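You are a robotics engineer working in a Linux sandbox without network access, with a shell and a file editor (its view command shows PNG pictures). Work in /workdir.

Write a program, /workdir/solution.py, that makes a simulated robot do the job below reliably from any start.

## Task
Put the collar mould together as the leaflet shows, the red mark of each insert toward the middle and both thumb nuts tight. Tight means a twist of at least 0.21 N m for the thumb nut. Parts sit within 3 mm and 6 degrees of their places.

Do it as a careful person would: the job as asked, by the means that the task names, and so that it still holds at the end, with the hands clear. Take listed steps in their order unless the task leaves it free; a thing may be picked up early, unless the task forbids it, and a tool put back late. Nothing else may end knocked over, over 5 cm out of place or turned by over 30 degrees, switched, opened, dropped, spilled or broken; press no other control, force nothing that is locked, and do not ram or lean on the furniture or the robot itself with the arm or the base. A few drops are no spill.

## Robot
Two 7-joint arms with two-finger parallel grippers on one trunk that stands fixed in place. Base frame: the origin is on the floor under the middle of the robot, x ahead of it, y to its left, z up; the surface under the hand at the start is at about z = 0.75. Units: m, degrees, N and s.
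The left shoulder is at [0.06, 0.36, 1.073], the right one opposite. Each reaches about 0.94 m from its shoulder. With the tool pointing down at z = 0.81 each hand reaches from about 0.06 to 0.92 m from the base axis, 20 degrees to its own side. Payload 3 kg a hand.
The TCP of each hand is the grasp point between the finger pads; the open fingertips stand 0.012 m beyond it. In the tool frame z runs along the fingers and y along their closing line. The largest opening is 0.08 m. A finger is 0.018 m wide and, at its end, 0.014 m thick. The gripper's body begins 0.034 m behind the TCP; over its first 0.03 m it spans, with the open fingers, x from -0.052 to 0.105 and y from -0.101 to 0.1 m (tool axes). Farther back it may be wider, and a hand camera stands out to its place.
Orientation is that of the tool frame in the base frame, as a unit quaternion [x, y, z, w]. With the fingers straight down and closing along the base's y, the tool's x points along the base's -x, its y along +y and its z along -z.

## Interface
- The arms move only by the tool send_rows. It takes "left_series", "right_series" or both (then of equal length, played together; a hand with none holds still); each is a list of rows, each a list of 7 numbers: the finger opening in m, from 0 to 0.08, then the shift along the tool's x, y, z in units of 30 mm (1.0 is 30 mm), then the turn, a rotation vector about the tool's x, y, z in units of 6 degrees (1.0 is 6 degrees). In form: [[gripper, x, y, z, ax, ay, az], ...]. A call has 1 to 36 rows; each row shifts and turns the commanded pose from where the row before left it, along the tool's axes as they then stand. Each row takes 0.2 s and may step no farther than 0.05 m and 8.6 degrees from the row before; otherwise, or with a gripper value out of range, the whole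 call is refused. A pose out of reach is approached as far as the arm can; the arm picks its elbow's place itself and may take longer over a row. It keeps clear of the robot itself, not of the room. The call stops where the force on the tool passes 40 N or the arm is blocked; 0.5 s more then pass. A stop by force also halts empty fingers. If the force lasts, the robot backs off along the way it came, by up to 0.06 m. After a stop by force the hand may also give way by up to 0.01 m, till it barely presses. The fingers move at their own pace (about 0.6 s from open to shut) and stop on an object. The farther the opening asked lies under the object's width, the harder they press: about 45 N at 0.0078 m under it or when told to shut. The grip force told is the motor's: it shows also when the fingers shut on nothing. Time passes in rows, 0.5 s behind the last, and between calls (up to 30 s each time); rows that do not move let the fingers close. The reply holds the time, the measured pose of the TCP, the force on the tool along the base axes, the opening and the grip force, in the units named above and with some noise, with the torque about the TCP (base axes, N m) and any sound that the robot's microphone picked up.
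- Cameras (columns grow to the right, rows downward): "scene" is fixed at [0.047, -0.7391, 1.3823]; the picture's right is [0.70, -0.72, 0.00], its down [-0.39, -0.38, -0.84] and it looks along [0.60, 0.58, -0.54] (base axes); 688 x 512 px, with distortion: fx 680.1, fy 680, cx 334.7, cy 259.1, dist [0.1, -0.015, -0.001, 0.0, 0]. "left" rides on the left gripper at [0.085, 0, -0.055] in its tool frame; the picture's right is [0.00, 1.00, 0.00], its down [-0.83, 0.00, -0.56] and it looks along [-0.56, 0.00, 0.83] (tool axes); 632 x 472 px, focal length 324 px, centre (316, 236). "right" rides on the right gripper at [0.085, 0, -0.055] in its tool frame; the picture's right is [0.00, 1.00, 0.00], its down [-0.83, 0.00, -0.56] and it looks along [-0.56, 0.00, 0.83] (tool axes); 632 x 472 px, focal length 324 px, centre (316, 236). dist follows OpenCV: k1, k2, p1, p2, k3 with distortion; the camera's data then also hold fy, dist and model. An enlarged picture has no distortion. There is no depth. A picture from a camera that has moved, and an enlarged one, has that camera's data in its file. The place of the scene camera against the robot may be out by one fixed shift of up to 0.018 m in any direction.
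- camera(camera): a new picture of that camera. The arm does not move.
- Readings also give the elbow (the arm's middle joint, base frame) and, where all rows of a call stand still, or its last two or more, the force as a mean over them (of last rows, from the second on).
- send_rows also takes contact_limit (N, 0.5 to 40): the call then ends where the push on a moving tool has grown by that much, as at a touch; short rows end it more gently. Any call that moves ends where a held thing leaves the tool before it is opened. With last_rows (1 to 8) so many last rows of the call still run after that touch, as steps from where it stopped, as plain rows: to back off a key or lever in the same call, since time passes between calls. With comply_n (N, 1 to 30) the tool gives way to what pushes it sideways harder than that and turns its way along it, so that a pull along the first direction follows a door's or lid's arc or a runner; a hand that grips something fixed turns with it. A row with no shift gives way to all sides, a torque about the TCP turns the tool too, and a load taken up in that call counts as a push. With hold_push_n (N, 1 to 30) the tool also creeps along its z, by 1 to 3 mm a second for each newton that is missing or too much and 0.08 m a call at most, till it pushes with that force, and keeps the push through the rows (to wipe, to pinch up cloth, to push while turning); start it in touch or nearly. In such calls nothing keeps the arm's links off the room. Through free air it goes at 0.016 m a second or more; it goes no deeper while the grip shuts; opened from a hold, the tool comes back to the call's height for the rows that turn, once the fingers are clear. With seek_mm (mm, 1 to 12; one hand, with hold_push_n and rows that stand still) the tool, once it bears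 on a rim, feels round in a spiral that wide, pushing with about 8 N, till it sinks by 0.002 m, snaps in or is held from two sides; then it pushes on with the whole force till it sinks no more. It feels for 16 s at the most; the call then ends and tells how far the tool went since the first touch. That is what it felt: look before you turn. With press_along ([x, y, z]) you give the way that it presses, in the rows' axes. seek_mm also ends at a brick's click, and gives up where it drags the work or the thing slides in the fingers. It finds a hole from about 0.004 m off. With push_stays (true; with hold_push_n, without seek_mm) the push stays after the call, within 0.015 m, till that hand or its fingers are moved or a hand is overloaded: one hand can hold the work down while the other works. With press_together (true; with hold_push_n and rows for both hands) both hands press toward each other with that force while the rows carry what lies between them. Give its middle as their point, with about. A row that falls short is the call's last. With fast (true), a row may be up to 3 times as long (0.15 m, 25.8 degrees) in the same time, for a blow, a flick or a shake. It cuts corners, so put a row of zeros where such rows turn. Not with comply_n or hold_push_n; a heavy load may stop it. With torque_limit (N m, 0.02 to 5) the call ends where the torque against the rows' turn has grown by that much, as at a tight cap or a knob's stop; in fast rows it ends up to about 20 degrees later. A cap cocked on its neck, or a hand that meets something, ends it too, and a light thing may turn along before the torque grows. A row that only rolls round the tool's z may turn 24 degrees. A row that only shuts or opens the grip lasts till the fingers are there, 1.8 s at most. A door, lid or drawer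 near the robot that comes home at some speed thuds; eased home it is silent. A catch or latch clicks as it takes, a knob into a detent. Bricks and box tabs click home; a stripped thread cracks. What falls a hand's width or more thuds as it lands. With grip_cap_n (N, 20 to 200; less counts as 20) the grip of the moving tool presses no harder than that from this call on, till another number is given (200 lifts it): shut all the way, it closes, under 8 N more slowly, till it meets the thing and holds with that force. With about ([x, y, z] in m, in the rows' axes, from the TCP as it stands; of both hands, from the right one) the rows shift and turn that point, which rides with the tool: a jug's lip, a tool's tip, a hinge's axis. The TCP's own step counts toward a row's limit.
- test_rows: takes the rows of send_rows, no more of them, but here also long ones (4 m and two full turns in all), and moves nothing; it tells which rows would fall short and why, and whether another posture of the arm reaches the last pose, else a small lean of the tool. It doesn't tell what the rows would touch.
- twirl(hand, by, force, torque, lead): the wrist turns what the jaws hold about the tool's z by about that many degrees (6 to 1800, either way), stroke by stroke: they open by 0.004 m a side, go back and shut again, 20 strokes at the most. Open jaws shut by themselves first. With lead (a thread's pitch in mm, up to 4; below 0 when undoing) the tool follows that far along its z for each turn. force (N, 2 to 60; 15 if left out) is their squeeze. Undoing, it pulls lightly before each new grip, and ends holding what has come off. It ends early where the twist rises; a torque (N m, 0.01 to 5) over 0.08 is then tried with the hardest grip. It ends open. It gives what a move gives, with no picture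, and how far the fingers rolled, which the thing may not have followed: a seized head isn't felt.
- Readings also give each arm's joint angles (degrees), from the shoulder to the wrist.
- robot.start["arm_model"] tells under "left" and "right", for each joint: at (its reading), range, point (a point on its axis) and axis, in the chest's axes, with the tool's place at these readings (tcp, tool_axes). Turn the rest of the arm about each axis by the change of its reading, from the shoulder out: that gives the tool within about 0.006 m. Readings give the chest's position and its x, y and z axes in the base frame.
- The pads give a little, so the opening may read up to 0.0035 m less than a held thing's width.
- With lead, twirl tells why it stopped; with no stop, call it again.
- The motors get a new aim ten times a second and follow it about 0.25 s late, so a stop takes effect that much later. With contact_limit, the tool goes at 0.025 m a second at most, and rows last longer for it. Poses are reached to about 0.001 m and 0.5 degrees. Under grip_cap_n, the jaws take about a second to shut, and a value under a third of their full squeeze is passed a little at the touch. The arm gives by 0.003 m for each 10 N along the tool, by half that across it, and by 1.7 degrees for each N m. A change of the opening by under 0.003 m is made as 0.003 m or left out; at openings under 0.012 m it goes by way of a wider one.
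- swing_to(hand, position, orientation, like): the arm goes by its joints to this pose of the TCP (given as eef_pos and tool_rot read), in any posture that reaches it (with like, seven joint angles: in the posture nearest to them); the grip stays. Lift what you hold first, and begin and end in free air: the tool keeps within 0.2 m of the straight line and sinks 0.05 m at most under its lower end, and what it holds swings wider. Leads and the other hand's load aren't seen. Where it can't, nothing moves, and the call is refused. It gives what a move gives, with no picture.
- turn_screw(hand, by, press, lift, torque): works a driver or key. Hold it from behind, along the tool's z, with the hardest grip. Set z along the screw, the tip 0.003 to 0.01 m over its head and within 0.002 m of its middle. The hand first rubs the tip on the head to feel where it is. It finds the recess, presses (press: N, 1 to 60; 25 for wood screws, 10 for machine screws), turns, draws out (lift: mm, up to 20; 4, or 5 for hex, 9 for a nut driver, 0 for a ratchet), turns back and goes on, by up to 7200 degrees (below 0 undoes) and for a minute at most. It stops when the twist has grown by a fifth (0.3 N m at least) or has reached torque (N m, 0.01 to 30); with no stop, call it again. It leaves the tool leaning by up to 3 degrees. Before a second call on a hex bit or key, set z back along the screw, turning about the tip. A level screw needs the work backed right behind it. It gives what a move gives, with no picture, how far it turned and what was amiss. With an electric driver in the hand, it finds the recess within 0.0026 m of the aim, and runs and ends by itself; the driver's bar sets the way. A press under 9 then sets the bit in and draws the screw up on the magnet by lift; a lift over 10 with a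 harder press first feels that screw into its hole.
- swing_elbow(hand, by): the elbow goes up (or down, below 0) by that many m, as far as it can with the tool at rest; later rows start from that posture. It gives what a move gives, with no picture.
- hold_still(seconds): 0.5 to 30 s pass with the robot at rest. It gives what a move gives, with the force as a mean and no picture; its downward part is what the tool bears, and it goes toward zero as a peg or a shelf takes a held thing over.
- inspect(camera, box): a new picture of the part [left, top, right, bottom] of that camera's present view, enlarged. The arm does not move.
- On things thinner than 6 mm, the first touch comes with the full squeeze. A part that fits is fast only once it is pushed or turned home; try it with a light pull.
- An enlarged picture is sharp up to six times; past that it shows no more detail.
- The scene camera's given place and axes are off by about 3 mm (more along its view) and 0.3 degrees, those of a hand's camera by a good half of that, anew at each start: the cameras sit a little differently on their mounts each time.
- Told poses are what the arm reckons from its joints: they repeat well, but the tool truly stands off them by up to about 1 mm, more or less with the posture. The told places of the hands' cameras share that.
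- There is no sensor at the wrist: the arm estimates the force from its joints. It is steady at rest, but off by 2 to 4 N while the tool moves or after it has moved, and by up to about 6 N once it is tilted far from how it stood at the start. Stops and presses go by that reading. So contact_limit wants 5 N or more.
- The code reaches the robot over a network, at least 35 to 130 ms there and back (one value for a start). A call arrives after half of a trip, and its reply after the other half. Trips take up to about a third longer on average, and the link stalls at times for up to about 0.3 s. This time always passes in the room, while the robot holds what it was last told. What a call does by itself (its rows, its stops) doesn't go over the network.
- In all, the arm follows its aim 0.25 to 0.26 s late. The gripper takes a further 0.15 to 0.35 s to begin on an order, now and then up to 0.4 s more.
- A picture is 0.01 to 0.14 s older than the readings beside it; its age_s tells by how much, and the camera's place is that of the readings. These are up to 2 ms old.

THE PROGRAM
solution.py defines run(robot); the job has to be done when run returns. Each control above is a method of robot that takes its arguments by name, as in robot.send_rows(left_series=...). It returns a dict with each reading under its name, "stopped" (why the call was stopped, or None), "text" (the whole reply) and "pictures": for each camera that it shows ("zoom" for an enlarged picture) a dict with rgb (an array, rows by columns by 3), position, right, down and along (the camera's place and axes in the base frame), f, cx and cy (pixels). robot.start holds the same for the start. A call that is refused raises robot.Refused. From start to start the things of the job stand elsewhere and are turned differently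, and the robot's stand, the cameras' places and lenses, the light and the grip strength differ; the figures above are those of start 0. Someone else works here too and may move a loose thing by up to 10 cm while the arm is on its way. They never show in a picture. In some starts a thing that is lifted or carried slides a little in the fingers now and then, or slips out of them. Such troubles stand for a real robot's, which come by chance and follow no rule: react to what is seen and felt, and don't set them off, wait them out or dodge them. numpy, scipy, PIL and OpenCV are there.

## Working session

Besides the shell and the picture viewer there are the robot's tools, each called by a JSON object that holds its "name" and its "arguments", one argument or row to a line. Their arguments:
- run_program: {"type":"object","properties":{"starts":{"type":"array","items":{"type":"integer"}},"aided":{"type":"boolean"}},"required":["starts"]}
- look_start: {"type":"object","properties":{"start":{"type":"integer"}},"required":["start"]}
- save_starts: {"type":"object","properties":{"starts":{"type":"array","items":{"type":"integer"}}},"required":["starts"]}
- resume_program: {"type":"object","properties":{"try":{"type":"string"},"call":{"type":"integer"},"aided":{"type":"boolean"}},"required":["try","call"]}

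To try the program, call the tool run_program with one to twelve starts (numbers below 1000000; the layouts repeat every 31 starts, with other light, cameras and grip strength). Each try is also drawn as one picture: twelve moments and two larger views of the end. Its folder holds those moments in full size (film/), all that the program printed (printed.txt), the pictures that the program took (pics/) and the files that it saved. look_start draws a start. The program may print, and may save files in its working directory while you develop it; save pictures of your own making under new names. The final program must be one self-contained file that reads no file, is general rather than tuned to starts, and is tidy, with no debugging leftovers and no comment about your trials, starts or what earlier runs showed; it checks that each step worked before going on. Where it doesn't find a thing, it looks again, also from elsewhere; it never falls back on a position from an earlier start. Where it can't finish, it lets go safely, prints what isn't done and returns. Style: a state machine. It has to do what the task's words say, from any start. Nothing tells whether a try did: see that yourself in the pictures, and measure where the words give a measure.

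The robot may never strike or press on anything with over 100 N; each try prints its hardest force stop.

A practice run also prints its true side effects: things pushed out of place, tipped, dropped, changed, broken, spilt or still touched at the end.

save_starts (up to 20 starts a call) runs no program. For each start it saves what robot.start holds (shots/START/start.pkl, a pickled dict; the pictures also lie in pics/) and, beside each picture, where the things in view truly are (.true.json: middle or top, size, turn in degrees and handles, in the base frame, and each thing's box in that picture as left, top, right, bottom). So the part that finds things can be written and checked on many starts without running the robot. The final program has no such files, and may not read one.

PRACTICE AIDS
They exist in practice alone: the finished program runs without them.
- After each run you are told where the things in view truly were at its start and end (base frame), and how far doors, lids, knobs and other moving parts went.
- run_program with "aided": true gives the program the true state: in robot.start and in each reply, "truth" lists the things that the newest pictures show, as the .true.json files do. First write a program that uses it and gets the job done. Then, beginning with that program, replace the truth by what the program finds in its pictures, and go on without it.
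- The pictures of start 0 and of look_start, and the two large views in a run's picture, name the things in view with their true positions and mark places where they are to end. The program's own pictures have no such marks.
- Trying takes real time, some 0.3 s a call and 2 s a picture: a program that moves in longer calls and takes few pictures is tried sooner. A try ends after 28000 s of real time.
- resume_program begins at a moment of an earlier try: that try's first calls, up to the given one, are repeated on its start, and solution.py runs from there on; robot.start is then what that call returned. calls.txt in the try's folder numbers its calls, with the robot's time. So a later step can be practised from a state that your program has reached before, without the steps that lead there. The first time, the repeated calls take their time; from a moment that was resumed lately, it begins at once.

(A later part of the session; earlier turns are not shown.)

```bash
cd /workdir && cat src/d_view.py src/e_search.py
```

```text
# ---------------------------------------------------------------- pictures

def sample(image, pixels):
    """Reads an image between its pixels; zero beyond its border."""
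    flat = np.clip(np.nan_to_num(pixels, nan=-9), -9, 9999).astype(np.float32).reshape(-1, 2)
    count = len(flat)
    flat = np.vstack([flat, np.zeros((1000 - count % 1000, 2), np.float32)]).reshape(-1, 1000, 2)
    values = cv2.remap(image, flat, None, cv2.INTER_LINEAR).reshape(-1, *image.shape[2:])
    return values[:count].reshape(*pixels.shape[:-1], *image.shape[2:])


class View:
    """A picture from a hand camera, with what the hand hides of it."""

    def __init__(self, picture, tool, opening, mount=None):
        self.rgb = np.asarray(picture["rgb"])[..., :3].astype(np.float32)
        self.size = np.array(self.rgb.shape[1::-1])
        self.focal = picture["f"]
        self.middle = np.array([picture["cx"], picture["cy"]]) - 0.5
        self.tool, self.opening = tool, opening
        self.cover = Shape().add(fingers(opening), tool, edges=False)
        axes = Rotation.from_matrix(np.column_stack([picture["right"], picture["down"], picture["along"]]))
        told = frame(np.array(picture["position"]) * 1000 - TABLE_ORIGIN, axes.as_matrix())
        self.remount(inverse(tool) @ told if mount is None else mount)
        tone = cv2.GaussianBlur(np.log(self.rgb + 20), (0, 0), 0.9)
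        self.slope_u = cv2.Sobel(tone, -1, 1, 0, scale=1 / 8)
        self.slope_v = cv2.Sobel(tone, -1, 0, 1, scale=1 / 8)
        self.grain = max(0.002, float(np.median(np.linalg.norm(self.slope_u[::4, ::4], axis=2))))

    def remount(self, mount):
        self.mount = mount
        self.camera = self.tool @ mount
        self.eye = self.camera[:3, 3]

    @cached_property
    def tints(self):
        """For each tint, the pixels that have it, judged against the colour of the table."""
        tone = np.log(cv2.GaussianBlur(self.rgb, (0, 0), 0.8) + 6)
        low, high = np.percentile(tone[..., 1], (55, 90))
        tone -= np.median(tone[(tone[..., 1] >= low) & (tone[..., 1] <= high)], 0)
        light, red, blue = tone[..., 1], tone[..., 0] - tone[..., 1], tone[..., 2] - tone[..., 1]
        grey = (np.abs(red) < 0.3) & (np.abs(blue) < 0.3)
        return {"brass": (blue < -0.38) & (red < -0.65 * blue), "blue": blue - red > 0.45, "steel": grey,
                "copper": (red > 0.22) & (red > -0.65 * blue) & (blue < -0.08), "black": grey & (light < -0.75)}

    def project(self, points):
        local = (points - self.eye) @ self.camera[:3, :3]
        depth = np.where(local[..., 2:] > 5, local[..., 2:], np.nan)
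        return np.nan_to_num(self.middle + self.focal * local[..., :2] / depth, nan=-1e4)

    def on_level(self, pixels, z):
        """Where the rays through these pixels meet the level z."""
        flat = (np.asarray(pixels, float) - self.middle) / self.focal
        rays = np.concatenate([flat, np.ones_like(flat[..., :1])], -1) @ self.camera[:3, :3].T
        return self.eye + rays * (z - self.eye[2]) / np.minimum(rays[..., 2:], -1e-3)

    def inside(self, pixels, margin=3):
        return np.all((pixels > margin) & (pixels < self.size - 1 - margin), -1)

    def pixel_size(self, point):
        return np.linalg.norm(point - self.eye) / self.focal

    def mask(self, shape, pose=np.eye(4), grown=0):
        """The pixels that a shape covers."""
        image = np.zeros(self.rgb.shape[:2], np.uint8)
        for corners, _ in shape.solids:
            pixels = self.project(apply(pose, corners))
            pixels = pixels[pixels[:, 0] > -1e4]
            if len(pixels) > 2:
                cv2.fillConvexPoly(image, cv2.convexHull(np.clip(pixels, -9e3, 9e3).astype(np.int32)), 1)
        return cv2.dilate(image, np.ones((2 * grown + 1, 2 * grown + 1), np.uint8)) > 0

    def edges(self, shape, pose, covered=True):
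        """The shape's visible edge points in the world, with their pixels and picture normals."""
        points, tangents = shape.seen_from(apply(inverse(pose), self.eye))
        points, tangents = apply(pose, points), tangents @ pose[:3, :3].T
        pixels = self.project(points)
        keep = self.inside(pixels)
        if covered:
            keep[keep] = ~self.cover.hides(points[keep], self.eye, 1.0)
        points, pixels = points[keep], pixels[keep]
        along = unit(self.project(points + 0.2 * tangents[keep]) - pixels)
        return points, pixels, along[:, ::-1] * [-1, 1]

    def edginess(self, pixels, normals):
        """How clearly an edge with that normal passes through each pixel (0 to 1), and its strength."""
        du, dv = sample(self.slope_u, pixels), sample(self.slope_v, pixels)
        nu, nv = normals[..., :1], normals[..., 1:]
        across = ((du * nu + dv * nv) ** 2).sum(-1)
        along = ((du * nv - dv * nu) ** 2).sum(-1)
        clear = np.maximum(across - 3 * along, 0) / (across + along + (3.5 * self.grain) ** 2)
        return clear, np.sqrt(across)

    def edge_layers(self, count):
        """For that many directions of the normal, how clearly an edge passes close to each pixel."""
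        energy = (self.slope_u ** 2 + self.slope_v ** 2).sum(2)
        for nu, nv in ring(1.0, sides=2 * count)[:count].astype(np.float32):
            across = ((self.slope_u * nu + self.slope_v * nv) ** 2).sum(2)
            yield cv2.dilate(np.maximum(4 * across - 3 * energy, 0) / (energy + (3.5 * self.grain) ** 2), None)

    def nearest_edges(self, pixels, normals, reach):
        """For each pixel, the offset along its normal to the likeliest edge, and how clear that is."""
        steps = np.arange(-np.ceil(reach) - 1, np.ceil(reach) + 1.1, 0.5)
        clear, strength = self.edginess(pixels[:, None] + steps[:, None] * normals[:, None], normals[:, None])
        before, here, after = strength[:, :-2], strength[:, 1:-1], strength[:, 2:]
        merit = clear[:, 1:-1] * here ** 0.3 * ((here >= before) & (here > after))
        best = np.argmax(merit * np.exp(-(steps[1:-1] / reach) ** 2), 1)
        rows = np.arange(len(pixels))
        before, here, after = before[rows, best], here[rows, best], after[rows, best]
        fine = 0.25 * (before - after) / np.minimum(before - 2 * here + after, -1e-9)
        return steps[best + 1] + np.clip(fine, -0.25, 0.25), clear[rows, best + 1] * (merit[rows, best] > 0)


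def fit(views, shape, pose, leeway, reach=2.0, axes=np.eye(3), covered=True):
    """Lays a shape's edges on those of the pictures.

    leeway tells how far the pose may shift along and turn about the axes. Returns the pose and
    the share of the visible edges that were found.
    """
    leeway = np.array(leeway, float) + 1e-6
    change, start, found = np.zeros(6), pose, []
    for share in (1.0, 1.0, 0.7, 0.5, 0.35, 0.25, 0.2, 0.2):
        system, side, found = np.diag(1 / leeway ** 2), -change / leeway ** 2, []
        for view in views:
            points, pixels, normals = view.edges(shape, pose, covered)
            if len(points) < 6:
                continue
            size = view.pixel_size(points.mean(0))
            window = max(1.5, share * reach / size, 0.6 / size)
            offsets, clear = view.nearest_edges(pixels, normals, window)
            slope = np.stack([((view.project(points + 0.1 * axis) - pixels) * normals).sum(1) * 10
                              for axis in np.eye(3)], 1)
            jacobian = np.hstack([slope @ axes, np.radians(np.cross(points - pose[:3, 3], slope)) @ axes])
            weight = clear / (1 + (offsets / (0.5 * window)) ** 2) ** 2 / (4 * max(1.0, 0.4 / size) ** 2)
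            system += jacobian.T @ (jacobian * weight[:, None])
            side += jacobian.T @ (weight * offsets)
            found.append((clear > 0.3) & (np.abs(offsets) < max(1.0, 0.7 / size)))
        change += np.linalg.solve(system, side)
        pose = frame(start[:3, 3] + axes @ change[:3], turn(axes @ change[3:]) @ start[:3, :3])
    found = np.concatenate(found) if found else np.zeros(0)
    return pose, float(found.sum() / max(len(found), 30))


def agreement(view, shape, pose):
    """The share of a shape's visible edges that a picture shows."""
    points, pixels, normals = view.edges(shape, pose)
    size = view.pixel_size(pose[:3, 3])
    offsets, clear = view.nearest_edges(pixels, normals, max(1.5, 0.6 / size))
    return ((clear > 0.3) & (np.abs(offsets) < max(1.0, 0.7 / size))).sum() / max(len(points), 30)


def shifted_best(views, shape, poses, shifts, covered=True, sharp=False):
    """The best of many shifts of these poses, by the edges that each one meets; if sharp, shading does not count."""
    merits = np.zeros((len(poses), len(shifts)))
    for (row, pose), view in itertools.product(enumerate(poses), views):
        points, _, normals = view.edges(shape, pose, covered)
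        if len(points) < 6:
            continue
        every = max(1, len(points) // 150)
        pixels, normals = view.project(points[::every] + shifts[:, None]), normals[::every]
        merit, strength = view.edginess(pixels, normals)
        if sharp:
            step = 0.6 * normals / view.pixel_size(points[0])
            beside = np.minimum(view.edginess(pixels + step, normals)[1], view.edginess(pixels - step, normals)[1])
            merit *= np.clip(1 - beside / (strength + 1e-9), 0, 1)
        merits[row] += merit.mean(1)
    row, column = np.unravel_index(merits.argmax(), merits.shape)
    return at(*shifts[column]) @ poses[row] if merits.any() else poses[len(poses) // 2]


def turned(pose, vectors, pivot=np.zeros(3)):
    """A pose turned by each of these rotation vectors, about a point that is given in its own frame."""
    return [frame(apply(pose, pivot), turn(vector) @ pose[:3, :3]) @ at(*-pivot) for vector in vectors]


def grid(extent, step):
    line = np.arange(-int(extent / step), int(extent / step) + 1) * step
    return np.array([(x, y, 0.0) for x in line for y in line])


def find_mount(views):
    """The camera's true pose in the tool's frame, from where the open fingers show in its pictures."""
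    mounts = []
    for view in views:
        shape = Shape().add(fingers(view.opening), at(*-view.mount[:3, 3]))
        shape.solids = []
        told = view.tool @ at(*view.mount[:3, 3])
        sight = unit(view.tool[:3, 3] - view.eye)
        shifts = np.vstack([grid(7, 0.6) @ view.camera[:3, :3].T + depth * sight for depth in range(-10, 11)])
        pose = shifted_best([view], shape, [told], shifts, covered=False)
        pose, found = fit([view], shape, pose, (3, 3, 3, 0.15, 0.15, 0.15), 1.5, view.tool[:3, :3], covered=False)
        if found > 0.55:
            mounts.append(at(*view.mount[:3, 3]) @ inverse(pose) @ view.camera)
    if not mounts:
        return None
    rotation = Rotation.from_matrix([mount[:3, :3] for mount in mounts]).mean().as_matrix()
    return frame(np.median([mount[:3, 3] for mount in mounts], 0), rotation)


def toward_mark(views, pose):
    """An insert's pose, turned so that its x points to the red mark, and how plain that mark is."""
    patch = np.array([(radius, y, 25.7) for radius in (19.5, 21, 22.5) for y in (-1, 0, 1)])
    redness = np.zeros(6)
    for corner in range(6):
        points, tones = apply(pose @ at(yaw=60 * corner), patch), []
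        for view in views:
            pixels = view.project(points)
            seen = view.inside(pixels) & ~view.cover.hides(points, view.eye, 1.0)
            tones += list(np.log(sample(view.rgb, pixels[seen]) + 6) @ [1, -1, 0])
        redness[corner] = np.percentile(tones, 70) if tones else np.nan
    redness = np.nan_to_num(redness, nan=np.nanmin(np.append(redness, 1)))
    second, first = np.argsort(redness)[-2:]
    return pose @ at(yaw=60 * first), redness[first] - redness[second]


# ---------------------------------------------------------------- finding things

def cells_between(low, high, size):
    xs, ys = (np.arange(a, b, size) for a, b in zip(low, high))
    return np.stack(np.meshgrid(xs, ys, [0.0], indexing="ij"), -1)[:, :, 0]


CELL = 2.5
CORNER = np.array([150.0, -700.0])
CELLS = cells_between(CORNER, (1100, 700), CELL)


class Search:
    """Looks for things, cell by cell, in pictures taken from high above the table."""

    def __init__(self, views, cells=CELLS):
        self.views, self.cells = views, cells
        self.cell = span(cells[0, 0], cells[0, 1])
        self.free = [~view.mask(view.cover, grown=5) for view in views]
        self.things = []

    def peaks(self, values, count, apart):
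        """The highest cells of a map, with their values."""
        values = values.copy()
        for _ in range(count):
            cell = np.unravel_index(values.argmax(), values.shape)
            yield cell, values[cell]
            values[np.linalg.norm(self.cells - self.cells[cell], axis=2) < max(20, apart)] = 0

    def note(self, thing):
        self.things.append(thing)
        for view, free in zip(self.views, self.free):
            covered = view.mask(thing.shape, thing.pose, grown=2)
            free &= ~(covered & ~view.tints["black"] if thing.kind is BLOCK else covered)

    def chart(self, kind, levels):
        """These levels from above: the direction of their edges in two layers, and the kind's tint in a third."""
        total, seen = 0.0, 0.0
        for (view, free), z in itertools.product(zip(self.views, self.free), levels):
            pixels = view.project(self.cells + UP * z)
            layers = sample(np.dstack([view.rgb, view.tints[kind.tint]]).astype(np.float32), pixels)
            valid = sample(free.astype(np.float32), pixels) > 0.9
            tone = np.log(layers[..., :3] + 20)
            dx, dy = cv2.Sobel(tone, -1, 0, 1, scale=1 / 8), cv2.Sobel(tone, -1, 1, 0, scale=1 / 8)
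            energy = (dx * dx + dy * dy).sum(2) + 0.04 ** 2
            edges = np.dstack([(dx * dx - dy * dy).sum(2), (2 * dx * dy).sum(2)]) / energy[..., None]
            edges *= cv2.erode(valid.astype(np.float32), np.ones((3, 3)))[..., None]
            total, seen = total + np.dstack([edges, (layers[..., 3] - 0.5) * valid]), seen + valid
        return (total / np.maximum(seen, len(levels))[..., None]).astype(np.float32)

    def likeness(self, kind):
        """For each cell, how well the kind's top face matches there, and at which yaw."""
        radius = np.linalg.norm(kind.face, axis=1).max()
        small = radius < 10
        half = int(radius / self.cell) + (6 if small else 2)
        levels = (5, 20, 36) if kind is GUIDE_PIN else (kind.top,)
        chart = np.pad(self.chart(kind, levels), ((half, half), (half, half), (0, 0)))
        on_top = np.abs(kind.shape.points[:, 2] - kind.top) < 0.5
        yaws = [0] if small or not kind.period else np.arange(0, kind.period, 500 / (half * self.cell))
        maps = []
        for yaw in yaws:
            pattern = np.zeros((2 * half + 1, 2 * half + 1, 3), np.float32)
            face = np.zeros(pattern.shape[:2], np.uint8)
            outline = apply(at(yaw=yaw), lifted(kind.face, 0))[:, 1::-1] / self.cell + half
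            cv2.fillConvexPoly(face, np.round(outline).astype(np.int32), 1)
< truncated lines 282-295 >
...s the kind's tint."""
        points = apply(pose, lifted(np.vstack([kind.face * share for share in (0.6, 0.75, 0.9)]), kind.top))
        hits = [sample(np.dstack([view.tints[kind.tint] & free, free]).astype(np.float32), view.project(points))
                for view, free in zip(self.views, self.free)]
        tinted, seen = np.vstack(hits).sum(0)
        return tinted / max(seen, len(points) / 2)

    def settle(self, kind, shape, guess):
        """Fits a shape near a guess. Returns the pose and the share of its edges found."""
        shape = among(shape, guess, self.things)
        view = max(self.views, key=lambda v: len(v.edges(shape, guess)[0]) / v.pixel_size(guess[:3, 3]))
        if kind is LEAFLET:
            guesses = [guess @ at(*PRINTED_BUSH, 0, yaw) @ at(*np.negative(PRINTED_BUSH)) for yaw in range(-24, 25, 3)]
            guess = max(guesses, key=lambda pose: view.edginess(*view.edges(shape, pose)[1:])[0].sum())
        pose = shifted_best([view], shape, turned(guess, small_turns(kind, 1)), grid(2 if kind is CORE_PIN else 5, 1))
        pose, share = fit(self.views, shape, pose, resting(kind), 3)
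        pose = at(*pose[:2, 3], guess[2, 3], yaw_of(pose))
        return toward_mark(self.views, pose)[0] if kind is INSERT else pose, share

    def free_holes(self):
        """The poses of core pins in those holes of the pin block in which no other thing stands."""
        poses = [block.pose @ at(side * x, 0, 4) for block in of_kind(self.things, BLOCK) for side in (-1, 1) for x in CORE_HOLES]
        return [pose for pose in poses if all(span(pose[:3, 3], thing.place) > 12 for thing in self.things)]

    def guesses(self, kind, count):
        """Likely poses for upright things of a kind. A core pin is too faint to stand out by itself."""
        if kind is CORE_PIN:
            return
        likeness, yaws = self.likeness(kind)
        offset = at(yaw=-90) @ at(*np.negative(PRINTED_BUSH)) if kind is LEAFLET else np.eye(4)
        for cell, value in self.peaks(likeness, count + (6 if kind is LEAFLET else 3), np.ptp(kind.face[:, 1])):
            if value > 0.3:
                yield at(*self.cells[cell], yaws[cell]) @ offset, value

    def leads(self, kind, floor, where):
        """Points among these cells at which a part may lie anyhow on that floor, each with its likeness."""
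        level = floor + min(kind.width / 2, kind.top * 0.7)

        def matching(face, period):
            outline = replace(kind, shape=Shape().loop(face, level, 1), face=face, top=level, period=period)
            return self.likeness(outline)[0]

        if kind in PINS:
            short, endless = (matching(rectangle(length, kind.width - 5), 180) for length in (38, 100))
            likeness = 1.5 * (short - endless)
        else:
            likeness = matching(kind.face, 180) if kind is PLATE else matching(ring(0.47 * kind.width), 0)
        peaks = self.peaks(likeness * where, 4, kind.width)
        return [(value, self.cells[cell] + UP * level) for cell, value in peaks if value > 0.15]

    def find(self, kind, count, shape, earlier=(), phantoms=()):
        """Finds up to that many upright things of a kind, trying their earlier poses too."""
        found = []
        for guess, likeness in [*self.guesses(kind, count), *((pose, 0.5) for pose in earlier)] if count else ():
            if kind is BASE and earlier and guess[:3, 0] @ earlier[0][:3, 0] < 0:
                guess = guess @ at(yaw=180)
            pose, share = self.settle(kind, shape, guess)
            if any(span(phantom.place, pose[:3, 3]) < 25 for phantom in of_kind(phantoms, kind)):
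                continue
            if share > kind.doubt and (kind in (LEAFLET, CORE_PIN) or self.tinted(kind, pose) > 0.6):
                found.append((share + likeness, Thing(kind, pose, shape)))
        for _, thing in sorted(found, key=lambda entry: -entry[0]):
            same = of_kind(self.things, kind)
            if len(same) < count and all(span(thing.place, other.place) > kind.width for other in same):
                self.note(thing)


def resting(kind):
    """How far a fit may shift and turn a thing that stands on the table."""
    return 2, 2, 0.6, 0.1, 0.1, 3 if kind.period else 0


def small_turns(kind, count):
    """Turns about the vertical that move a thing's rim by a few millimetres each."""
    step = 150 / np.linalg.norm(kind.face, axis=1).max()
    return [UP * step * k for k in range(-count, count + 1)] if kind.period and kind is not LEAFLET else [UP * 0]


def leads(views, things, room, kind):
    """Likely points for a part that no longer stands upright on the table, each with its likeness."""
    cells = cells_between(room[0] - 90, room[1] + 90, 1.25)
    heights = Relief(things).height(cells, 1)
    table, tops = Search(views, cells), Search(views, cells)
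    for thing in things:
        table.note(thing)
    found = table.leads(kind, 0, True)
    for floor in FLOORS[1:]:
        where = np.abs(heights - floor) < 1.5
        found += tops.leads(kind, floor, where) if where.any() else []
    return found


def locate(views, thing, others):
    """The pose of a thing that is about where it was, and the share of its edges found."""
    kind, shape = thing.kind, among(thing.shape, thing.pose, others)
    if not thing.toppled:
        pose = shifted_best(views[:1], shape, turned(thing.pose, small_turns(kind, 2)), grid(7, 0.7))
        return fit(views, shape, pose, resting(kind) if tilt_of(thing.pose) < 1 else (2, 2, 1, 1, 1, 3), 2)
    poses = turned(thing.pose, np.arange(-6, 7, 1.5)[:, None] * UP, kind.middle)
    pose = shifted_best(views[-1:], shape, poses, grid(6, 0.3), sharp=kind in PINS)
    return fit(views, shape, pose, (1, 1, 0.5, 1, 1, 2), 0.8 if kind in PINS else 1.5)


def attitudes(kind, leaning):
    """Groups of rotations in which a part can rest on a flat floor or, if leaning, against something."""
    if kind is PLATE:
        slopes = itertools.product((0, 8, -8, 16, -16), (0, 15, -15, 30, -30, 45, -45)) if leaning else [(0, 0)]
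        return [[turn(UP * yaw) @ turn([0, pitch, 0]) @ turn([roll, 0, 0]) for yaw in np.arange(0, 180, 2.5)]
                for pitch, roll in slopes]
    groups = []
    for tilt in range(0, kind.tilts[-1] + 1, 15) if leaning else kind.tilts:
        count = max(1, round(np.sin(np.radians(tilt)) * (48 if kind in PINS else 30)))
        groups.append([turn(UP * 360 * step / count) @ turn([0, tilt, 0]) @ turn(UP * spin)
                       for step in range(count) for spin in range(0, kind.period or 1, 10)])
    return groups


def rough_poses(view, kind, point, floors, radius):
    """The poses near a point at which a part's edges and tint meet a picture best, by attitude and by floor."""
    reach, pad, options = int(radius / view.pixel_size(point) / 2), 200, []
    layers = np.array([*view.edge_layers(12), view.tints[kind.tint]], np.float32)[:, ::2, ::2]
    windows = np.lib.stride_tricks.sliding_window_view(np.pad(layers, ((0, 0), (pad, pad), (pad, pad))),
                                                       (2 * reach + 1,) * 2, (1, 2))
    middle = view.project(point)
    for group in attitudes(kind, floors[-1] > 0):
        best = {}
        for rotation in group:
            pose = frame(point - rotation @ kind.middle, rotation)
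            _, pixels, normals = view.edges(kind.shape, pose, covered=False)
            every = len(pixels) // 70 + 1
            layer = np.round(np.arctan2(normals[::every, 1], normals[::every, 0]) * 12 / np.pi).astype(int) % 12
            offsets = np.vstack([pixels[::every] - middle, 0.8 * (pixels[::2 * every] - middle)])
            layer = np.append(layer, np.full(len(offsets) - len(layer), 12))
            for floor in floors if len(layer) > 20 else ():
                level = floor + apply(grounded(kind, rotation), kind.middle)[2]
                scale = (view.eye[2] - point[2]) / (view.eye[2] - level)
                u, v = np.clip(np.round((middle + scale * offsets) / 2).astype(int) + pad - reach,
                               0, np.array(windows.shape[2:0:-1]) - 1).T
                merits = windows[layer, v, u].mean(0)
                if merits.max() > best.get(floor, [0])[0]:
                    shift = 2 * (np.array(np.unravel_index(merits.argmax(), merits.shape))[::-1] - reach)
                    place = view.on_level(middle + shift, level)
                    best[floor] = merits.max(), frame(place - rotation @ kind.middle, rotation)
        options += best.values()
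    return [pose for _, pose in sorted(options, key=lambda option: -option[0])[:20]]


def rough_pin_poses(views, kind, point, floors, radius):
    """The poses near a point at which a pin meets, in every picture, a bar of its length that is shaded lengthwise."""
    levels = np.arange(floors[0] + kind.width / 2, floors[-1] + 22, 2.5)
    places = ((point * [1, 1, 0] + grid(radius, 1.5))[:, None] + UP * levels[:, None]).reshape(-1, 3)
    rotations = sum(attitudes(kind, floors[-1] > 0), [])
    merits = np.full((len(rotations), len(places)), np.inf, np.float32)
    for view in views:
        width, pixels = int(0.8 * kind.width / view.pixel_size(point)), view.project(places)
        layers = [cv2.blur(layer + view.tints[kind.tint] / 2, (width, width)) for layer in view.edge_layers(24)]
        for row, rotation in zip(merits, rotations):
            du, dv = view.project(point + rotation[:, 2]) - view.project(point)
            layer = layers[round(np.arctan2(du, -dv) * 24 / np.pi) % 24]
            bar = sum(weight * cv2.warpAffine(layer, np.float32([[1, 0, way * du], [0, 1, way * dv]]), layer.shape[::-1])
                      for way, weight in zip((-26, -15, -5, 5, 15, 26), (-1, 1, 1, 1, 1, -1)))
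            np.minimum(row, sample(bar.astype(np.float32), pixels), out=row)
    for row, rotation in zip(merits, rotations):
        lowest = apply(grounded(kind, rotation), kind.middle)[2]
        row[(places[:, 2] < floors[0] + lowest - 2) | (places[:, 2] > floors[-1] + lowest + 3)] = 0
    for _ in range(16):
        row, column = np.unravel_index(merits.argmax(), merits.shape)
        yield frame(places[column] - rotations[row] @ kind.middle, rotations[row])
        alike = np.abs(np.array(rotations)[:, :, 2] @ rotations[row][:, 2]) > 0.98
        merits[np.ix_(alike, np.linalg.norm(places - places[column], axis=1) < 7)] = 0


def fitted_poses(views, kind, point, others):
    """Poses in which a part may lie near a point."""
    radius, reach = (60, 16) if kind is PLATE else (25, 3)
    heights = np.minimum(Relief(others).height(point + grid(radius + 10, CELL), 0), FLOORS[-1])
    floors = [floor for floor in PERCHES if heights.min() - 15 < floor <= heights.max() + reach * heights.any()]
    slack = 4 * (floors[-1] > 0)
    leeway = (2, 2, 0.6 + slack / 3, 2 + slack, 2 + slack, 6)
    if kind in PINS:
        for pose in rough_pin_poses(views[::3], kind, point, floors, radius):
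            shape, across = among(kind.shape, pose, others), pose[:3, :3].T
            poses = turned(pose, grid(5, 5) @ across, kind.middle)
            pose = shifted_best(views[1:3], shape, poses, grid(3.6, 0.6) @ across, sharp=True)
            pose = fit(views, shape, pose, leeway, 1.2)[0]
            pose = shifted_best(views[1:3], shape, [pose], np.arange(-9, 9.1, 0.5)[:, None] * pose[:3, 2])
            yield fit(views, among(kind.shape, pose, others), pose, leeway, 1.5)[0]
        return
    for pose in rough_poses(views[0], kind, point, floors, radius):
        shape, sight = among(kind.shape, pose, others), unit(apply(pose, kind.middle) - views[0].eye)
        pose = shifted_best(views[-1:], shape, [pose], np.arange(-slack, slack + 1)[:, None] * sight)
        yield fit(views, shape, fit(views, shape, pose, leeway, 3)[0], leeway, 2)[0]


def locate_part(views, kind, point, others):
    """The pose of a part that lies anyhow near a point; None if there is none.

    The views are a whole and an enlarged one from one place, then an enlarged and a whole one from another.
    """
    relief, best, best_merit = Relief(others), None, 0.0
    for pose in fitted_poses(views, kind, point, others):
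        middle, foot = apply(pose, kind.middle), apply(pose, kind.shape.corners())[:, 2].min()
        borne = -4 < foot < relief.height(apply(pose, kind.shape.points), 1).max() + 4
        shares = [agreement(view, among(kind.shape, pose, others), pose) for view in views]
        share = min(np.mean(shares[:2]), np.mean(shares[-2:]))
        if share < 0.42 or not borne or middle[2] < relief.height(middle, 0) - 8:
            continue
        if kind is CORE_PIN and share < 0.6 and min(gleam(view, pose) for view in views[1:3]) < 0.15:
            continue
        overlap = np.mean([tint_overlap(view, kind, pose, others) for view in views[::3]])
        merit = share + overlap / 2 + 0.04 * (settled(kind, pose) is not pose)
        if overlap > 0.5 and merit > best_merit:
            best, best_merit = pose, merit
    return best


def gleam(view, pose):
    """By how much a core pin at this pose is brighter along its back than along its sides, as polished steel is."""
    middle, axis = apply(pose, CORE_PIN.middle), pose[:3, 2]
    across = np.linspace(-3.8, 3.8, 13)[:, None] * unit(np.cross(axis, middle - view.eye))
    points = middle + np.linspace(-15, 15, 16)[:, None, None] * axis + across
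    tones = np.log(sample(view.rgb, view.project(points)).mean(-1) + 10)
    return np.percentile(tones - np.linspace(tones[:, 0], tones[:, -1], 13).T, 30, axis=0).max()


def tint_overlap(view, kind, pose, others):
    """How well a part at this pose covers the pixels around it that have its tint and belong to nothing else."""
    tinted, own = view.tints[kind.tint], view.mask(kind.shape, pose)
    known = np.any([view.mask(other.shape, other.pose, 1) for other in others], 0)
    stray = tinted & ~known & view.mask(kind.shape, pose, 14) & (kind.tint != "steel")
    return (own & tinted).sum() / max(1, (own | stray).sum())


def locate_held(views, kind, hold):
    """The pose, in the tool's frame, of a thing between the fingers, or None if it cannot be made out."""
    tool = views[0].tool
    axes, leeway = tool[:3, :3], np.array([2, 0.4, 1, 0.7, 3, 1.0 if kind.period else 0])
    best, best_share = fit(views, kind.shape, tool @ hold, leeway, 3, axes)
    if best_share < 0.7:
        shifts = grid(16, 1)[:, [0, 2, 1]] @ axes.T
        turns = [axes[:, 1] * angle for angle in range(-30, 31, 2 if kind is PLATE else 5)]
        turns += small_turns(kind, 4) if kind is INSERT else []
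        pose = shifted_best(views[-1:], kind.shape, turned(tool @ hold, turns), shifts)
        for _ in range(3):
            pose, share = fit(views, kind.shape, pose, leeway * (3, 1, 6, 1, 2, 3), 2, axes)
        if share > best_share + 0.06:
            best, best_share = pose, share
    return inverse(tool) @ best if best_share > 0.7 * kind.doubt + 0.05 else None
```

```bash
cd /workdir && sed -n 52,80p src/e_search.py; cat src/f_room.py src/g_plan.py
```

```text
    def likeness(self, kind):
        """For each cell, how well the kind's top face matches there, and at which yaw."""
        radius = np.linalg.norm(kind.face, axis=1).max()
        small = radius < 10
        half = int(radius / self.cell) + (6 if small else 2)
        levels = (5, 20, 36) if kind is GUIDE_PIN else (kind.top,)
        chart = np.pad(self.chart(kind, levels), ((half, half), (half, half), (0, 0)))
        on_top = np.abs(kind.shape.points[:, 2] - kind.top) < 0.5
        yaws = [0] if small or not kind.period else np.arange(0, kind.period, 500 / (half * self.cell))
        maps = []
        for yaw in yaws:
            pattern = np.zeros((2 * half + 1, 2 * half + 1, 3), np.float32)
            face = np.zeros(pattern.shape[:2], np.uint8)
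            outline = apply(at(yaw=yaw), lifted(kind.face, 0))[:, 1::-1] / self.cell + half
            cv2.fillConvexPoly(face, np.round(outline).astype(np.int32), 1)
            if small:
                around = 1 - cv2.dilate(face, np.ones((7, 7), np.uint8))
                pattern[..., 2] = face / face.sum() - around / around.sum()
            else:
                pattern[..., 2] = face / face.sum() * (0.1 if kind.tint == "steel" else 0.6)
                cells = np.round(apply(at(yaw=yaw), kind.shape.points[on_top]) / self.cell).astype(int) + half
                x, y, _ = apply(at(yaw=yaw), kind.shape.tangents[on_top]).T
                normals = np.column_stack([y * y - x * x, -2 * x * y, 0 * x])
                np.add.at(pattern, (cells[:, 0], cells[:, 1]), normals / len(x))
            maps.append(cv2.matchTemplate(chart, pattern, cv2.TM_CCORR))
        return np.max(maps, 0), np.array(yaws)[np.argmax(maps, 0)]

    def tinted(self, kind, pose):


# ---------------------------------------------------------------- reach and clearance

SHOULDERS = {"left": np.array([60.0, 360.0, 323.0]), "right": np.array([60.0, -360.0, 323.0])}
FINGERTIP = 12.0
PITCHES = np.array([0, 10, -10, 20, -20, 29, -29, 37, -37, -44])


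def tool_at(position, yaw=0.0, pitch=0.0):
    """A tool pose with the fingers down; a pitch above 0 points them away from the camera's side."""
    return frame(position, turn(UP * yaw) @ turn([0, -pitch, 0]) @ np.diag([-1.0, 1.0, -1.0]))


def wrist_middle(side, positions):
    """The tool's yaw at these positions when the last joint is in the middle of its range."""
    out = positions - SHOULDERS[side]
    return np.degrees(np.arctan2(out[..., 1], out[..., 0])) + (-45 if side == "left" else 45)


def strain(side, tools):
    """How near each tool pose is to the arm's limits: 0 at ease, infinite beyond them."""
    positions, axes = tools[..., :3, 3], tools[..., :3, 2]
    cost = 0.0
    for lift in (0, 50):
        out = positions + UP * lift - 207 * axes - SHOULDERS[side]
        along = (out * axes).sum(-1)
        stretch = np.hypot(np.sqrt((out * out).sum(-1) - along ** 2) - 88, along)
        cost += np.where((stretch > 711) | (stretch < 275), np.inf, (np.maximum(np.abs(stretch - 500) - 170, 0) / 32) ** 2)
    yaws = np.degrees(np.arctan2(-tools[..., 0, 1], tools[..., 1, 1]))
    twist = np.abs(wrap(yaws - wrist_middle(side, positions)))
    return cost + np.where(twist > 155, np.inf, np.maximum(twist - 115, 0) / 30 + twist / 1000)


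@lru_cache(None)
def hand_outline(opening):
    """Points on the fingers and points on the gripper's body, in the tool's frame."""
    rows = ((0, FINGERTIP), (7, FINGERTIP), (14, FINGERTIP), (14, 0), (21, -14), (28, -26))
    tips = [(x, side * (opening / 2 + y), z) for x in (-9, 0, 9) for side in (-1, 1) for y, z in rows]
    body = [(x * share, y, z) for x, z in ((24, -35), (32, -70), (32, -102)) for share in (-1, 0, 1)
            for y in np.linspace(-102, 102, 13)]
    body += [(-52, y, -46) for y in range(-60, 61, 15)]
    camera = [(x, y, z) for x, z in ((45, -65), (62, -50), (78, -34), (95, -38), (106, -55)) for y in (-18, 0, 18)]
    wrist = [(x, y, z) for x, y in ring(52, sides=12) for z in (-120, -180, -250)]
    return np.array(tips), np.array(body + camera + wrist, float)


class Relief:
    """The height of the things on the table, cell by cell, widened by several margins."""

    def __init__(self, things):
        height = np.zeros(CELLS.shape[:2], np.float32)
        for thing in things:
            for corners, planes in thing.shape.solids:
                cells = np.round((apply(thing.pose, corners)[:, 1::-1] - CORNER[::-1]) / CELL).astype(np.int32)
                under = cv2.fillConvexPoly(np.zeros(height.shape, np.uint8), cv2.convexHull(cells), 1) > 0
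                roofs = planes @ inverse(thing.pose)
                roofs = roofs[roofs[:, 2] > 0.1]
                tops = (-(CELLS[under] @ roofs[:, :3].T + roofs[:, 3]) / roofs[:, 2]).min(1)
                height[under] = np.maximum(height[under], tops)
        self.maps = {cells: cv2.dilate(height, cv2.getStructuringElement(cv2.MORPH_ELLIPSE, (2 * cells + 1,) * 2))
                     for cells in (0, 1, 3, 8)}

    def height(self, points, margin):
        cells = np.clip(np.round((points[..., :2] - CORNER) / CELL).astype(int), 0, np.array(CELLS.shape[:2]) - 1)
        return self.maps[margin][cells[..., 0], cells[..., 1]]

    def lift(self, tools, points, margin):
        """How far each tool pose has to rise for these points of the tool to be clear."""
        points = np.einsum("nij,kj->nki", tools[:, :3, :3], points) + tools[:, None, :3, 3]
        return (self.height(points, margin) - points[..., 2]).max(1)

    def crowding(self, tools, opening, margin=1):
        """How near the open hand comes to things at each pose: 0 if clear, infinite if it touches."""
        tips, body = hand_outline(round(opening))
        touches = (self.lift(tools, tips, margin) > 0.5) | (self.lift(tools, body, 3) > -1)
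        return np.where(touches, np.inf, 0.5 * (self.lift(tools, tips, 3) > 0.5) + (self.lift(tools, body, 8) > -6))

    def headroom(self, tools, opening, load):
        """How far each tool pose has to rise for the hand and the points of its load to travel freely."""
        tips, body = hand_outline(round(opening))
        low = np.vstack([tips, load])
        over_pins = PIN_HEIGHT - (tools[:, 2, :3] @ low.T).min(1) - tools[:, 2, 3]
        return np.max([self.lift(tools, low, 8), self.lift(tools, body, 3), over_pins], 0) + 12


# ---------------------------------------------------------------- planning

GYRATION = 110.0        # radius at which the table's friction acts on the base
STEEPEST = 52.0         # pitch of the tool
WALL = 480.0            # y up to which there is room beside the table's left end, at the least
PIN_DROP = 7.0          # by which a pin that is held aslant is left to slide into its hole
SPINS = np.array([at(yaw=yaw) for yaw in range(0, 360, 15)])


@dataclass
class Leg:
    """One carry: a hand takes a thing that lies at start and brings it to a goal."""
    cost: float
    side: str
    thing: Thing
    start: np.ndarray
    grasp: np.ndarray
    goal: np.ndarray
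    width: float
    seat: Seat = None
    back: bool = False      # the thing only returns to where it was taken


@dataclass
class Pull:
    """A move of the base, which is too heavy to lift: where on its axis it is held, and the poses that it passes."""
    handle: float
    way: np.ndarray


def best_first(legs):
    return sorted((leg for leg in legs if np.isfinite(leg.cost)), key=lambda leg: leg.cost)


def opening_for(kind, width):
    return width + {PLATE: 19, INSERT: 16}.get(kind, 12)


def relay_cost(kind):
    return {CORE_PIN: 14, PLATE: 9, GUIDE_PIN: 5}.get(kind, 3.5)


@lru_cache(None)
def grasps(kind):
    """Tool poses in the frame of an upright thing, by yaw and by pitch, and what each one costs."""
    yaws = np.arange(0, 360, {PLATE: 180, BASE: 90}.get(kind, 15))
    pitches = PITCHES[:{PLATE: 5, BASE: 7}.get(kind)]
    tools = []
    for yaw, pitch in itertools.product(yaws, pitches):
        short = heading(yaw) * np.sign(pitch) * kind.width / 4 * (abs(pitch) > 35)
        raised = min(abs(pitch) / 8, 3) if kind in (PLATE, BASE) else 0
        tools.append(tool_at(UP * (kind.hold - 2 + raised) - short, yaw, pitch) @ at(z=-2))
    skew = np.abs(wrap(yaws, 60)) / 8 * (kind is INSERT)
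    return np.reshape(tools, (len(yaws), len(pitches), 4, 4)), skew[:, None] + np.abs(pitches) / 16


def overhang(tool, direction):
    """How far the fingertips reach from the grasp point against a direction."""
    return 9 * abs(tool[:3, 0] @ direction) - FINGERTIP * (tool[:3, 2] @ direction)


def clear_grasps(kind, pose, options, relief, margin):
    """Grasps raised till the fingertips are clear, as far as the pads then still meet the part's axis."""
    axis = apply(pose, np.linspace(kind.sunk + 1, kind.top - 1, 12)[:, None] * UP)
    for tool, cost in options:
        width = width_at(kind, inverse(pose) @ tool)
        tips = hand_outline(round(opening_for(kind, width)))[0]
        tool = at(z=max(0, relief.lift(tool[None], tips, margin)[0] + 1)) @ tool
        x, _, z = apply(inverse(tool), axis).T
        if ((np.abs(x) < 8.5) & (np.abs(z - 2) < 7.5)).any():
            yield tool, width, cost


def slanting_grasps(kind, pose):
    """Tool poses that take a toppled part across its axis so that it can be turned upright, and what each costs."""
    capsized, axis = tilt_of(pose) > 155, pose[:3, 2]
    yaws = bearing(pose) + np.arange(0, 360, 60 if capsized else 180)
    for yaw, pitch in itertools.product(yaws, (-50, 27) if capsized else (-50, -44, -37, -29, -20, 10, 20, 29, 40)):
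        tool = tool_at(pose[:3, 3], yaw, pitch)
        along = kind.top if capsized else kind.sunk + 1 + overhang(tool, axis)
        yield at(*along * axis) @ tool, 0


def shifting_grasps(kind, pose):
    """Tool poses that take a toppled part from above, also where it lies against something, and what each costs."""
    lying, capsized = abs(tilt_of(pose) - 90) < 12, tilt_of(pose) > 155
    yaws = range(0, 360, 30 if capsized else 90 if lying else 180)
    stations = (0, 7, 14) if kind in PINS else (0, kind.top / 4)
    for yaw, pitch, station, aside in itertools.product(yaws, (0, 12, -12, 29, -29), stations, (0, 7, -7)):
        by_ends = lying and yaw % 180 > 0
        point = apply(pose, kind.middle + UP * station) + aside * heading(bearing(pose) + yaw)
        if not (by_ends and station):
            yield tool_at(point, bearing(pose) + yaw, pitch), by_ends + abs(pitch) / 16 + abs(aside) / 7 + station / 14


def width_at(kind, hold):
    """The width of a part between the fingers; hold is the tool's pose in the part's frame."""
    return np.ptp(kind.shape.corners() @ hold[:3, 1])


@lru_cache(None)
def rim_of(kind):
    """Points on the outline of a thing, at its foot and at its top."""
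    outline = kind.face if kind.period else ring(kind.width / 2, sides=8)
    outline = rectangle(426, 195) + [0, 97] if kind is LEAFLET else outline
    return Shape().loop(outline, 0, 16).loop(outline, kind.top, 16).points


class Planner:
    """Chooses hands, grasps and places among the things as they are known now."""

    def __init__(self, things, room, shunned=()):
        self.things, self.room, self.shunned = things, room, shunned
        self.base = of_kind(things, BASE)[0]

    def without(self, thing):
        return Relief([other for other in self.things if other is not thing])

    def standing(self, side, tools, costs, opening, relief, margin=1):
        """These costs, and on top what it costs this hand to stand at each tool pose."""
        costs = costs + strain(side, tools)
        for tool in (tool for hand, tool in self.shunned if hand == side):
            near = np.linalg.norm(tools[..., :3, 3] - tool[:3, 3], axis=-1) < 20
            costs += 6 * near * (np.linalg.norm(tools[..., :3, :3] - tool[:3, :3], axis=(-1, -2)) < 0.42)
        leftmost = (tools[..., 1, :3] @ hand_outline(0)[1].T).max(-1) + tools[..., 1, 3]
        costs[leftmost > max(WALL, self.room[1, 1] + 115)] = np.inf
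        reached = np.isfinite(costs)
        costs[reached] += relief.crowding(tools[reached], opening, margin)
        return costs

    def grasp_costs(self, side, kind, pose, relief, seated=False):
        """What it costs this hand to stand at each grasp of an upright thing at that pose."""
        tools, costs = grasps(kind)
        if seated and kind is INSERT:
            costs = np.where(np.arange(len(costs))[:, None] % 12, np.inf, costs)
        return self.standing(side, pose @ tools, costs, opening_for(kind, kind.width), relief)

    def legs(self, thing, start, goal, relief, seat=None):
        """All single carries from an upright pose to a goal. Only an insert's mark fixes the goal's yaw."""
        kind, legs = thing.kind, []
        for side in SHOULDERS:
            here = self.grasp_costs(side, kind, start, relief)
            if not np.isfinite(here).any():
                continue
            there = self.grasp_costs(side, kind, goal, relief, seat is not None)
            count = len(here)
            for shift in (0,) if kind in (INSERT, BASE) else range(count):
                spun = goal @ at(yaw=shift * 360 / count)
                costs = here + np.roll(there, -shift, 0) + abs(wrap(yaw_of(spun) - yaw_of(start))) / 400
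                best = np.unravel_index(costs.argmin(), costs.shape)
                legs.append(Leg(costs[best], side, thing, start, start @ grasps(kind)[0][best], spun, kind.width, seat))
        return best_first(legs)

    def spots(self, thing, relief, toward, avoid=None):
        """Free places on the table for a thing, those on its way first."""
        (near, right), (far, left) = self.room
        places = np.array([(x, y, 0.0) for x in np.arange(near, far, 15) for y in np.arange(right, left, 20)])
        detour = np.linalg.norm(places - thing.place, axis=1) + 1.2 * np.linalg.norm(places - toward, axis=1)
        places, poses = places[np.argsort(detour)], []
        for yaw in {INSERT: range(0, 360, 45), PLATE: range(0, 180, 30)}.get(thing.kind, (0,)):
            points = places[:, None] + apply(at(yaw=yaw), np.vstack([rim_of(thing.kind), rim_of(thing.kind) / 3]))
            free = ((points[..., :2] >= self.room[0]) & (points[..., :2] <= self.room[1])).all((1, 2))
            for heights in (relief, avoid or relief):
                free &= heights.height(points, 8).max(1) == 0
            poses += [(index, yaw) for index in np.flatnonzero(free)]
        return [at(*places[index], yaw) for index, yaw in sorted(poses)]

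    def relay(self, thing, seat, base_pose, future, avoid=None):
        """Carries to a free place from which one more carry takes the thing to its seat."""
        relief, target, legs = self.without(thing), base_pose @ seat.offset, []
        if not any(np.isfinite(self.grasp_costs(side, thing.kind, thing.pose, relief)).any() for side in SHOULDERS):
            return legs
        for spot in self.spots(thing, relief, target[:3, 3], avoid):
            onward = self.legs(thing, spot, target, future, seat)[:1]
            for leg in self.legs(thing, thing.pose, spot, relief)[:1] if onward else ():
                leg.cost += onward[0].cost + relay_cost(thing.kind) + len(legs) / 60
                legs.append(leg)
            if len(legs) >= 60:
                break
        return legs

    def goals_for(self, thing, hold, seat, spots):
        """Where a toppled part can go from a slanting grasp: groups of poses, each with its fee and its seat."""
        kind, capsized, groups = thing.kind, tilt_of(thing.pose) > 155, []
        if not capsized and kind is not INSERT:
            groups.append((self.base.pose @ seat.offset @ at(z=PIN_DROP * (kind in PINS)) @ SPINS, 0, seat))
        for lean in (-103, 103) if capsized else {0, kind.lean, -kind.lean}:
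            rest = at(z=2 * capsized) @ grounded(kind, turn(hold[:3, 1] * lean))
            groups.append((spots @ rest, relay_cost(kind) + abs(lean) / 20, None))
        return [group for group in groups if tilt_of(group[0][0] @ hold) > 180 - STEEPEST]

    def righting(self, thing, seat):
        """The carries that bring a toppled part to its seat, onto its foot or to where it can be turned upright."""
        kind, relief, legs = thing.kind, self.without(thing), []
        spots = self.spots(thing, relief, (self.base.pose @ seat.offset)[:3, 3])
        spots = (np.array(spots[::len(spots) // 50 + 1])[:, None] @ SPINS[::2]).reshape(-1, 4, 4)
        flips = (np.eye(4), END_FOR_END) if kind in PINS else (np.eye(4),)

        def uprightings(pose, around):
            for start, side in itertools.product(pose @ flips, SHOULDERS):
                for grasp, width, _ in clear_grasps(kind, start, slanting_grasps(kind, start), around, 1):
                    hold = inverse(start) @ grasp
                    for goals, fee, goal_seat in self.goals_for(thing, hold, seat, spots):
                        fees = fee + np.linspace(0, 1, len(goals))
                        costs = self.standing(side, goals @ hold, fees, opening_for(kind, width), relief)
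                        yield Leg(costs.min(), side, thing, start, grasp, goals[costs.argmin()], width, goal_seat)

        for leg in uprightings(thing.pose, relief):
            leg.cost += self.standing(leg.side, leg.grasp[None], 0, opening_for(kind, leg.width), relief)[0]
            legs.append(leg)
        rest = at_rest(kind, min(kind.tilts[1:], key=lambda tilt: abs(tilt - tilt_of(thing.pose))))
        afterwards = np.full(len(spots), 15.0 if span(thing.middle, self.base.place) < 140 else np.inf)
        for leg in best_first(uprightings(rest, Relief([]))):
            costs = self.standing(leg.side, spots @ leg.grasp, leg.cost, opening_for(kind, leg.width) + 16, relief)
            afterwards = np.minimum(afterwards, costs)
        for flip, side in itertools.product(flips, SHOULDERS):
            start = thing.pose @ flip
            goals = spots @ grounded(kind, turn(-UP * bearing(thing.pose)) @ start[:3, :3])
            for grasp, width, cost in clear_grasps(kind, start, shifting_grasps(kind, start), relief, 0):
                opening = opening_for(kind, width)
                here = self.standing(side, grasp[None], cost + 5, opening, relief, 0)[0]
                costs = self.standing(side, goals @ inverse(start) @ grasp, here + afterwards, opening, relief)
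                legs.append(Leg(costs.min(), side, thing, start, grasp, goals[costs.argmin()], width))
        return legs

    def toward_seat(self, seat):
        """The carries that bring a part to this seat or nearer to it, the best first. One on the mould goes first."""
        legs, parts, mould = [], of_kind(self.things, seat.kind), Relief([self.base])
        for thing in [part for part in parts if mould.height(part.middle, 3)] or parts:
            if thing.toppled and thing.kind is not PLATE:
                legs += self.righting(thing, seat)
                continue
            relief = self.without(thing)
            direct = self.legs(thing, thing.pose, self.base.pose @ seat.offset, relief, seat)
            easy = direct and direct[0].cost < 4
            legs += direct + ([] if easy else self.relay(thing, seat, self.base.pose, relief))
        return best_first(legs)

    def pulls(self, handle):
        """For many straight pulls at a handle on its axis, the poses that the base passes as it trails behind."""
        start, shares, ways = self.base.pose @ at(handle), np.linspace(0, 1, 7), []
        for shift in grid(210, 15):
            lag = wrap(yaw_of(start) + 180 * (handle < 0) - np.degrees(np.arctan2(shift[1], shift[0])))
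            fading = np.exp(-shares * np.linalg.norm(shift) * abs(handle) / (STUD ** 2 + GYRATION ** 2))
            turns = 2 * np.degrees(np.arctan(np.tan(np.radians(lag / 2)) * fading)) - lag
            if not handle or abs(lag) < 110:
                ways.append([at(*share * shift) @ start @ at(yaw=yaw) @ at(-handle) for share, yaw in zip(shares, turns)])
        return np.array(ways)

    def blocking(self, ways):
        """The other things and, for each way of the base, which of them stand in it."""
        others = [thing for thing in self.things if thing is not self.base]
        ways = np.linalg.inv(ways)
        blocked = np.zeros((len(ways), len(others)), bool)
        for column, thing in enumerate(others):
            points = apply(thing.pose, rim_of(thing.kind))
            local = ways[..., :2, :3] @ points.T + ways[..., :2, 3:]
            gaps = (np.abs(local) - [[120], [48]]).max(-2).min(-1)
            blocked[:, column] = gaps.min(1) < np.minimum(11, gaps[:, 0] - 1)
        return others, blocked

    def filling(self, kind, seats, goals):
        """What it costs to fill these seats of one kind, for each pose of the base."""
        tools, costs = (table[:, :5] for table in grasps(kind))
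        alone, parts = Relief([self.base]), of_kind(self.things, kind)
        seats = seats[:len(parts)]
        picks = np.array([[self.grasp_costs(side, kind, part.pose, self.without(part)) for side in SHOULDERS] for part in parts])
        table = np.zeros((len(seats), len(parts), len(goals)))
        for row, seat in enumerate(seats):
            there = (self.base.pose @ seat.offset @ tools).reshape(-1, 4, 4)
            crowding = alone.crowding(there, opening_for(kind, kind.width))
            own = costs + crowding.reshape(costs.shape)
            if kind is INSERT:
                own[np.arange(len(own)) % 12 > 0] = np.inf
            places = np.stack([own + strain(side, goals[:, None, None] @ (seat.offset @ tools)) for side in SHOULDERS], 1)
            for column, pick in enumerate(picks):
                paired = pick[..., :5] + (places if kind is INSERT else places.min(2, keepdims=True))
                relayed = min(pick.min(), 20) + places.min((1, 2, 3)) + relay_cost(kind)
                table[row, column] = np.minimum(np.minimum(paired.min((1, 2, 3)), relayed), 60)
            if kind is NUT:
                table[row] += np.minimum(2 * places[..., 0].min((1, 2)), 60)
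        orders = itertools.permutations(range(len(parts)), len(seats))
        return np.min([table[np.arange(len(seats)), list(order)].sum(0) for order in orders], 0)

    def base_costs(self, seats, handle, ways):
        """What each pull costs, together with the work that it leaves the hands."""
        goals = ways[:, -1]
        tools, costs = grasps(BASE)
        ends = ways[:, [0, -1], None, None] @ (at(handle) @ tools)
        costs = np.min([(costs + strain(side, ends).sum(1)).min((1, 2)) for side in SHOULDERS], 0)
        distance = np.linalg.norm((goals - self.base.pose) @ [handle, 0, 0, 1], axis=1)
        costs = np.where(distance > 1, costs / 2 + distance / 80 + 2 + (handle != 0), 0)
        others, blocked = self.blocking(ways)
        fees = [relay_cost(thing.kind) if thing.kind in (INSERT, NUT, BUSH, GUIDE_PIN) and not thing.toppled else np.inf
                for thing in others]
        costs += np.where(blocked, fees, 0).sum(1)
        corners = goals[:, :2, :3] @ lifted(BASE.face, 0).T + goals[:, :2, 3:]
        costs[((corners < self.room[0, :, None] - 3) | (corners > self.room[1, :, None] + 3)).any((1, 2))] = np.inf
        free = np.isfinite(costs)
        for kind in {seat.kind for seat in seats} & {thing.kind for thing in others} if free.any() else ():
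            costs[free] += self.filling(kind, [seat for seat in seats if seat.kind is kind], goals[free])
        for leaflet, seat in itertools.product(of_kind(self.things, LEAFLET), seats):
            x, y, _ = apply(inverse(leaflet.pose), (goals @ seat.offset)[:, :3, 3]).T
            gap = np.hypot(np.maximum(np.abs(x) - 213, 0), np.maximum(-y, 0))
            costs += np.where(gap < 54, 30, np.maximum(70 - gap, 0) / 40)
        return costs

    def best_pull(self, seats):
        """The pull that brings the base to where the hands can fill these seats; None if it stands well."""
        options = []
        for handle in (0, -STUD, STUD):
            ways = self.pulls(handle)
            costs = self.base_costs(seats, handle, ways)
            options.append((costs.min(), Pull(handle, ways[costs.argmin()])))
        cost, pull = min(options, key=lambda option: option[0])
        return pull if np.isfinite(cost) and not np.allclose(pull.way[0], pull.way[-1]) else None

    def toward_pull(self, pull, seats):
        """The carries that clear the base's way or, once that is clear, the pull itself."""
        others, blocked = self.blocking(pull.way[None])
        goal = pull.way[-1]
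        if not blocked.any():
            handle = at(pull.handle)
            legs = self.legs(self.base, self.base.pose @ handle, goal @ handle, self.without(self.base))
            return [replace(leg, start=self.base.pose, goal=goal) for leg in legs]
        thing = others[blocked[0].argmax()]
        way = [Thing(BASE, pose, self.base.shape) for pose in pull.way]
        future = Relief([other for other in others if other is not thing] + way[-1:])
        return best_first(leg for seat in of_kind(seats, thing.kind) if not thing.toppled
                          for leg in self.relay(thing, seat, goal, future, Relief(way)))
```

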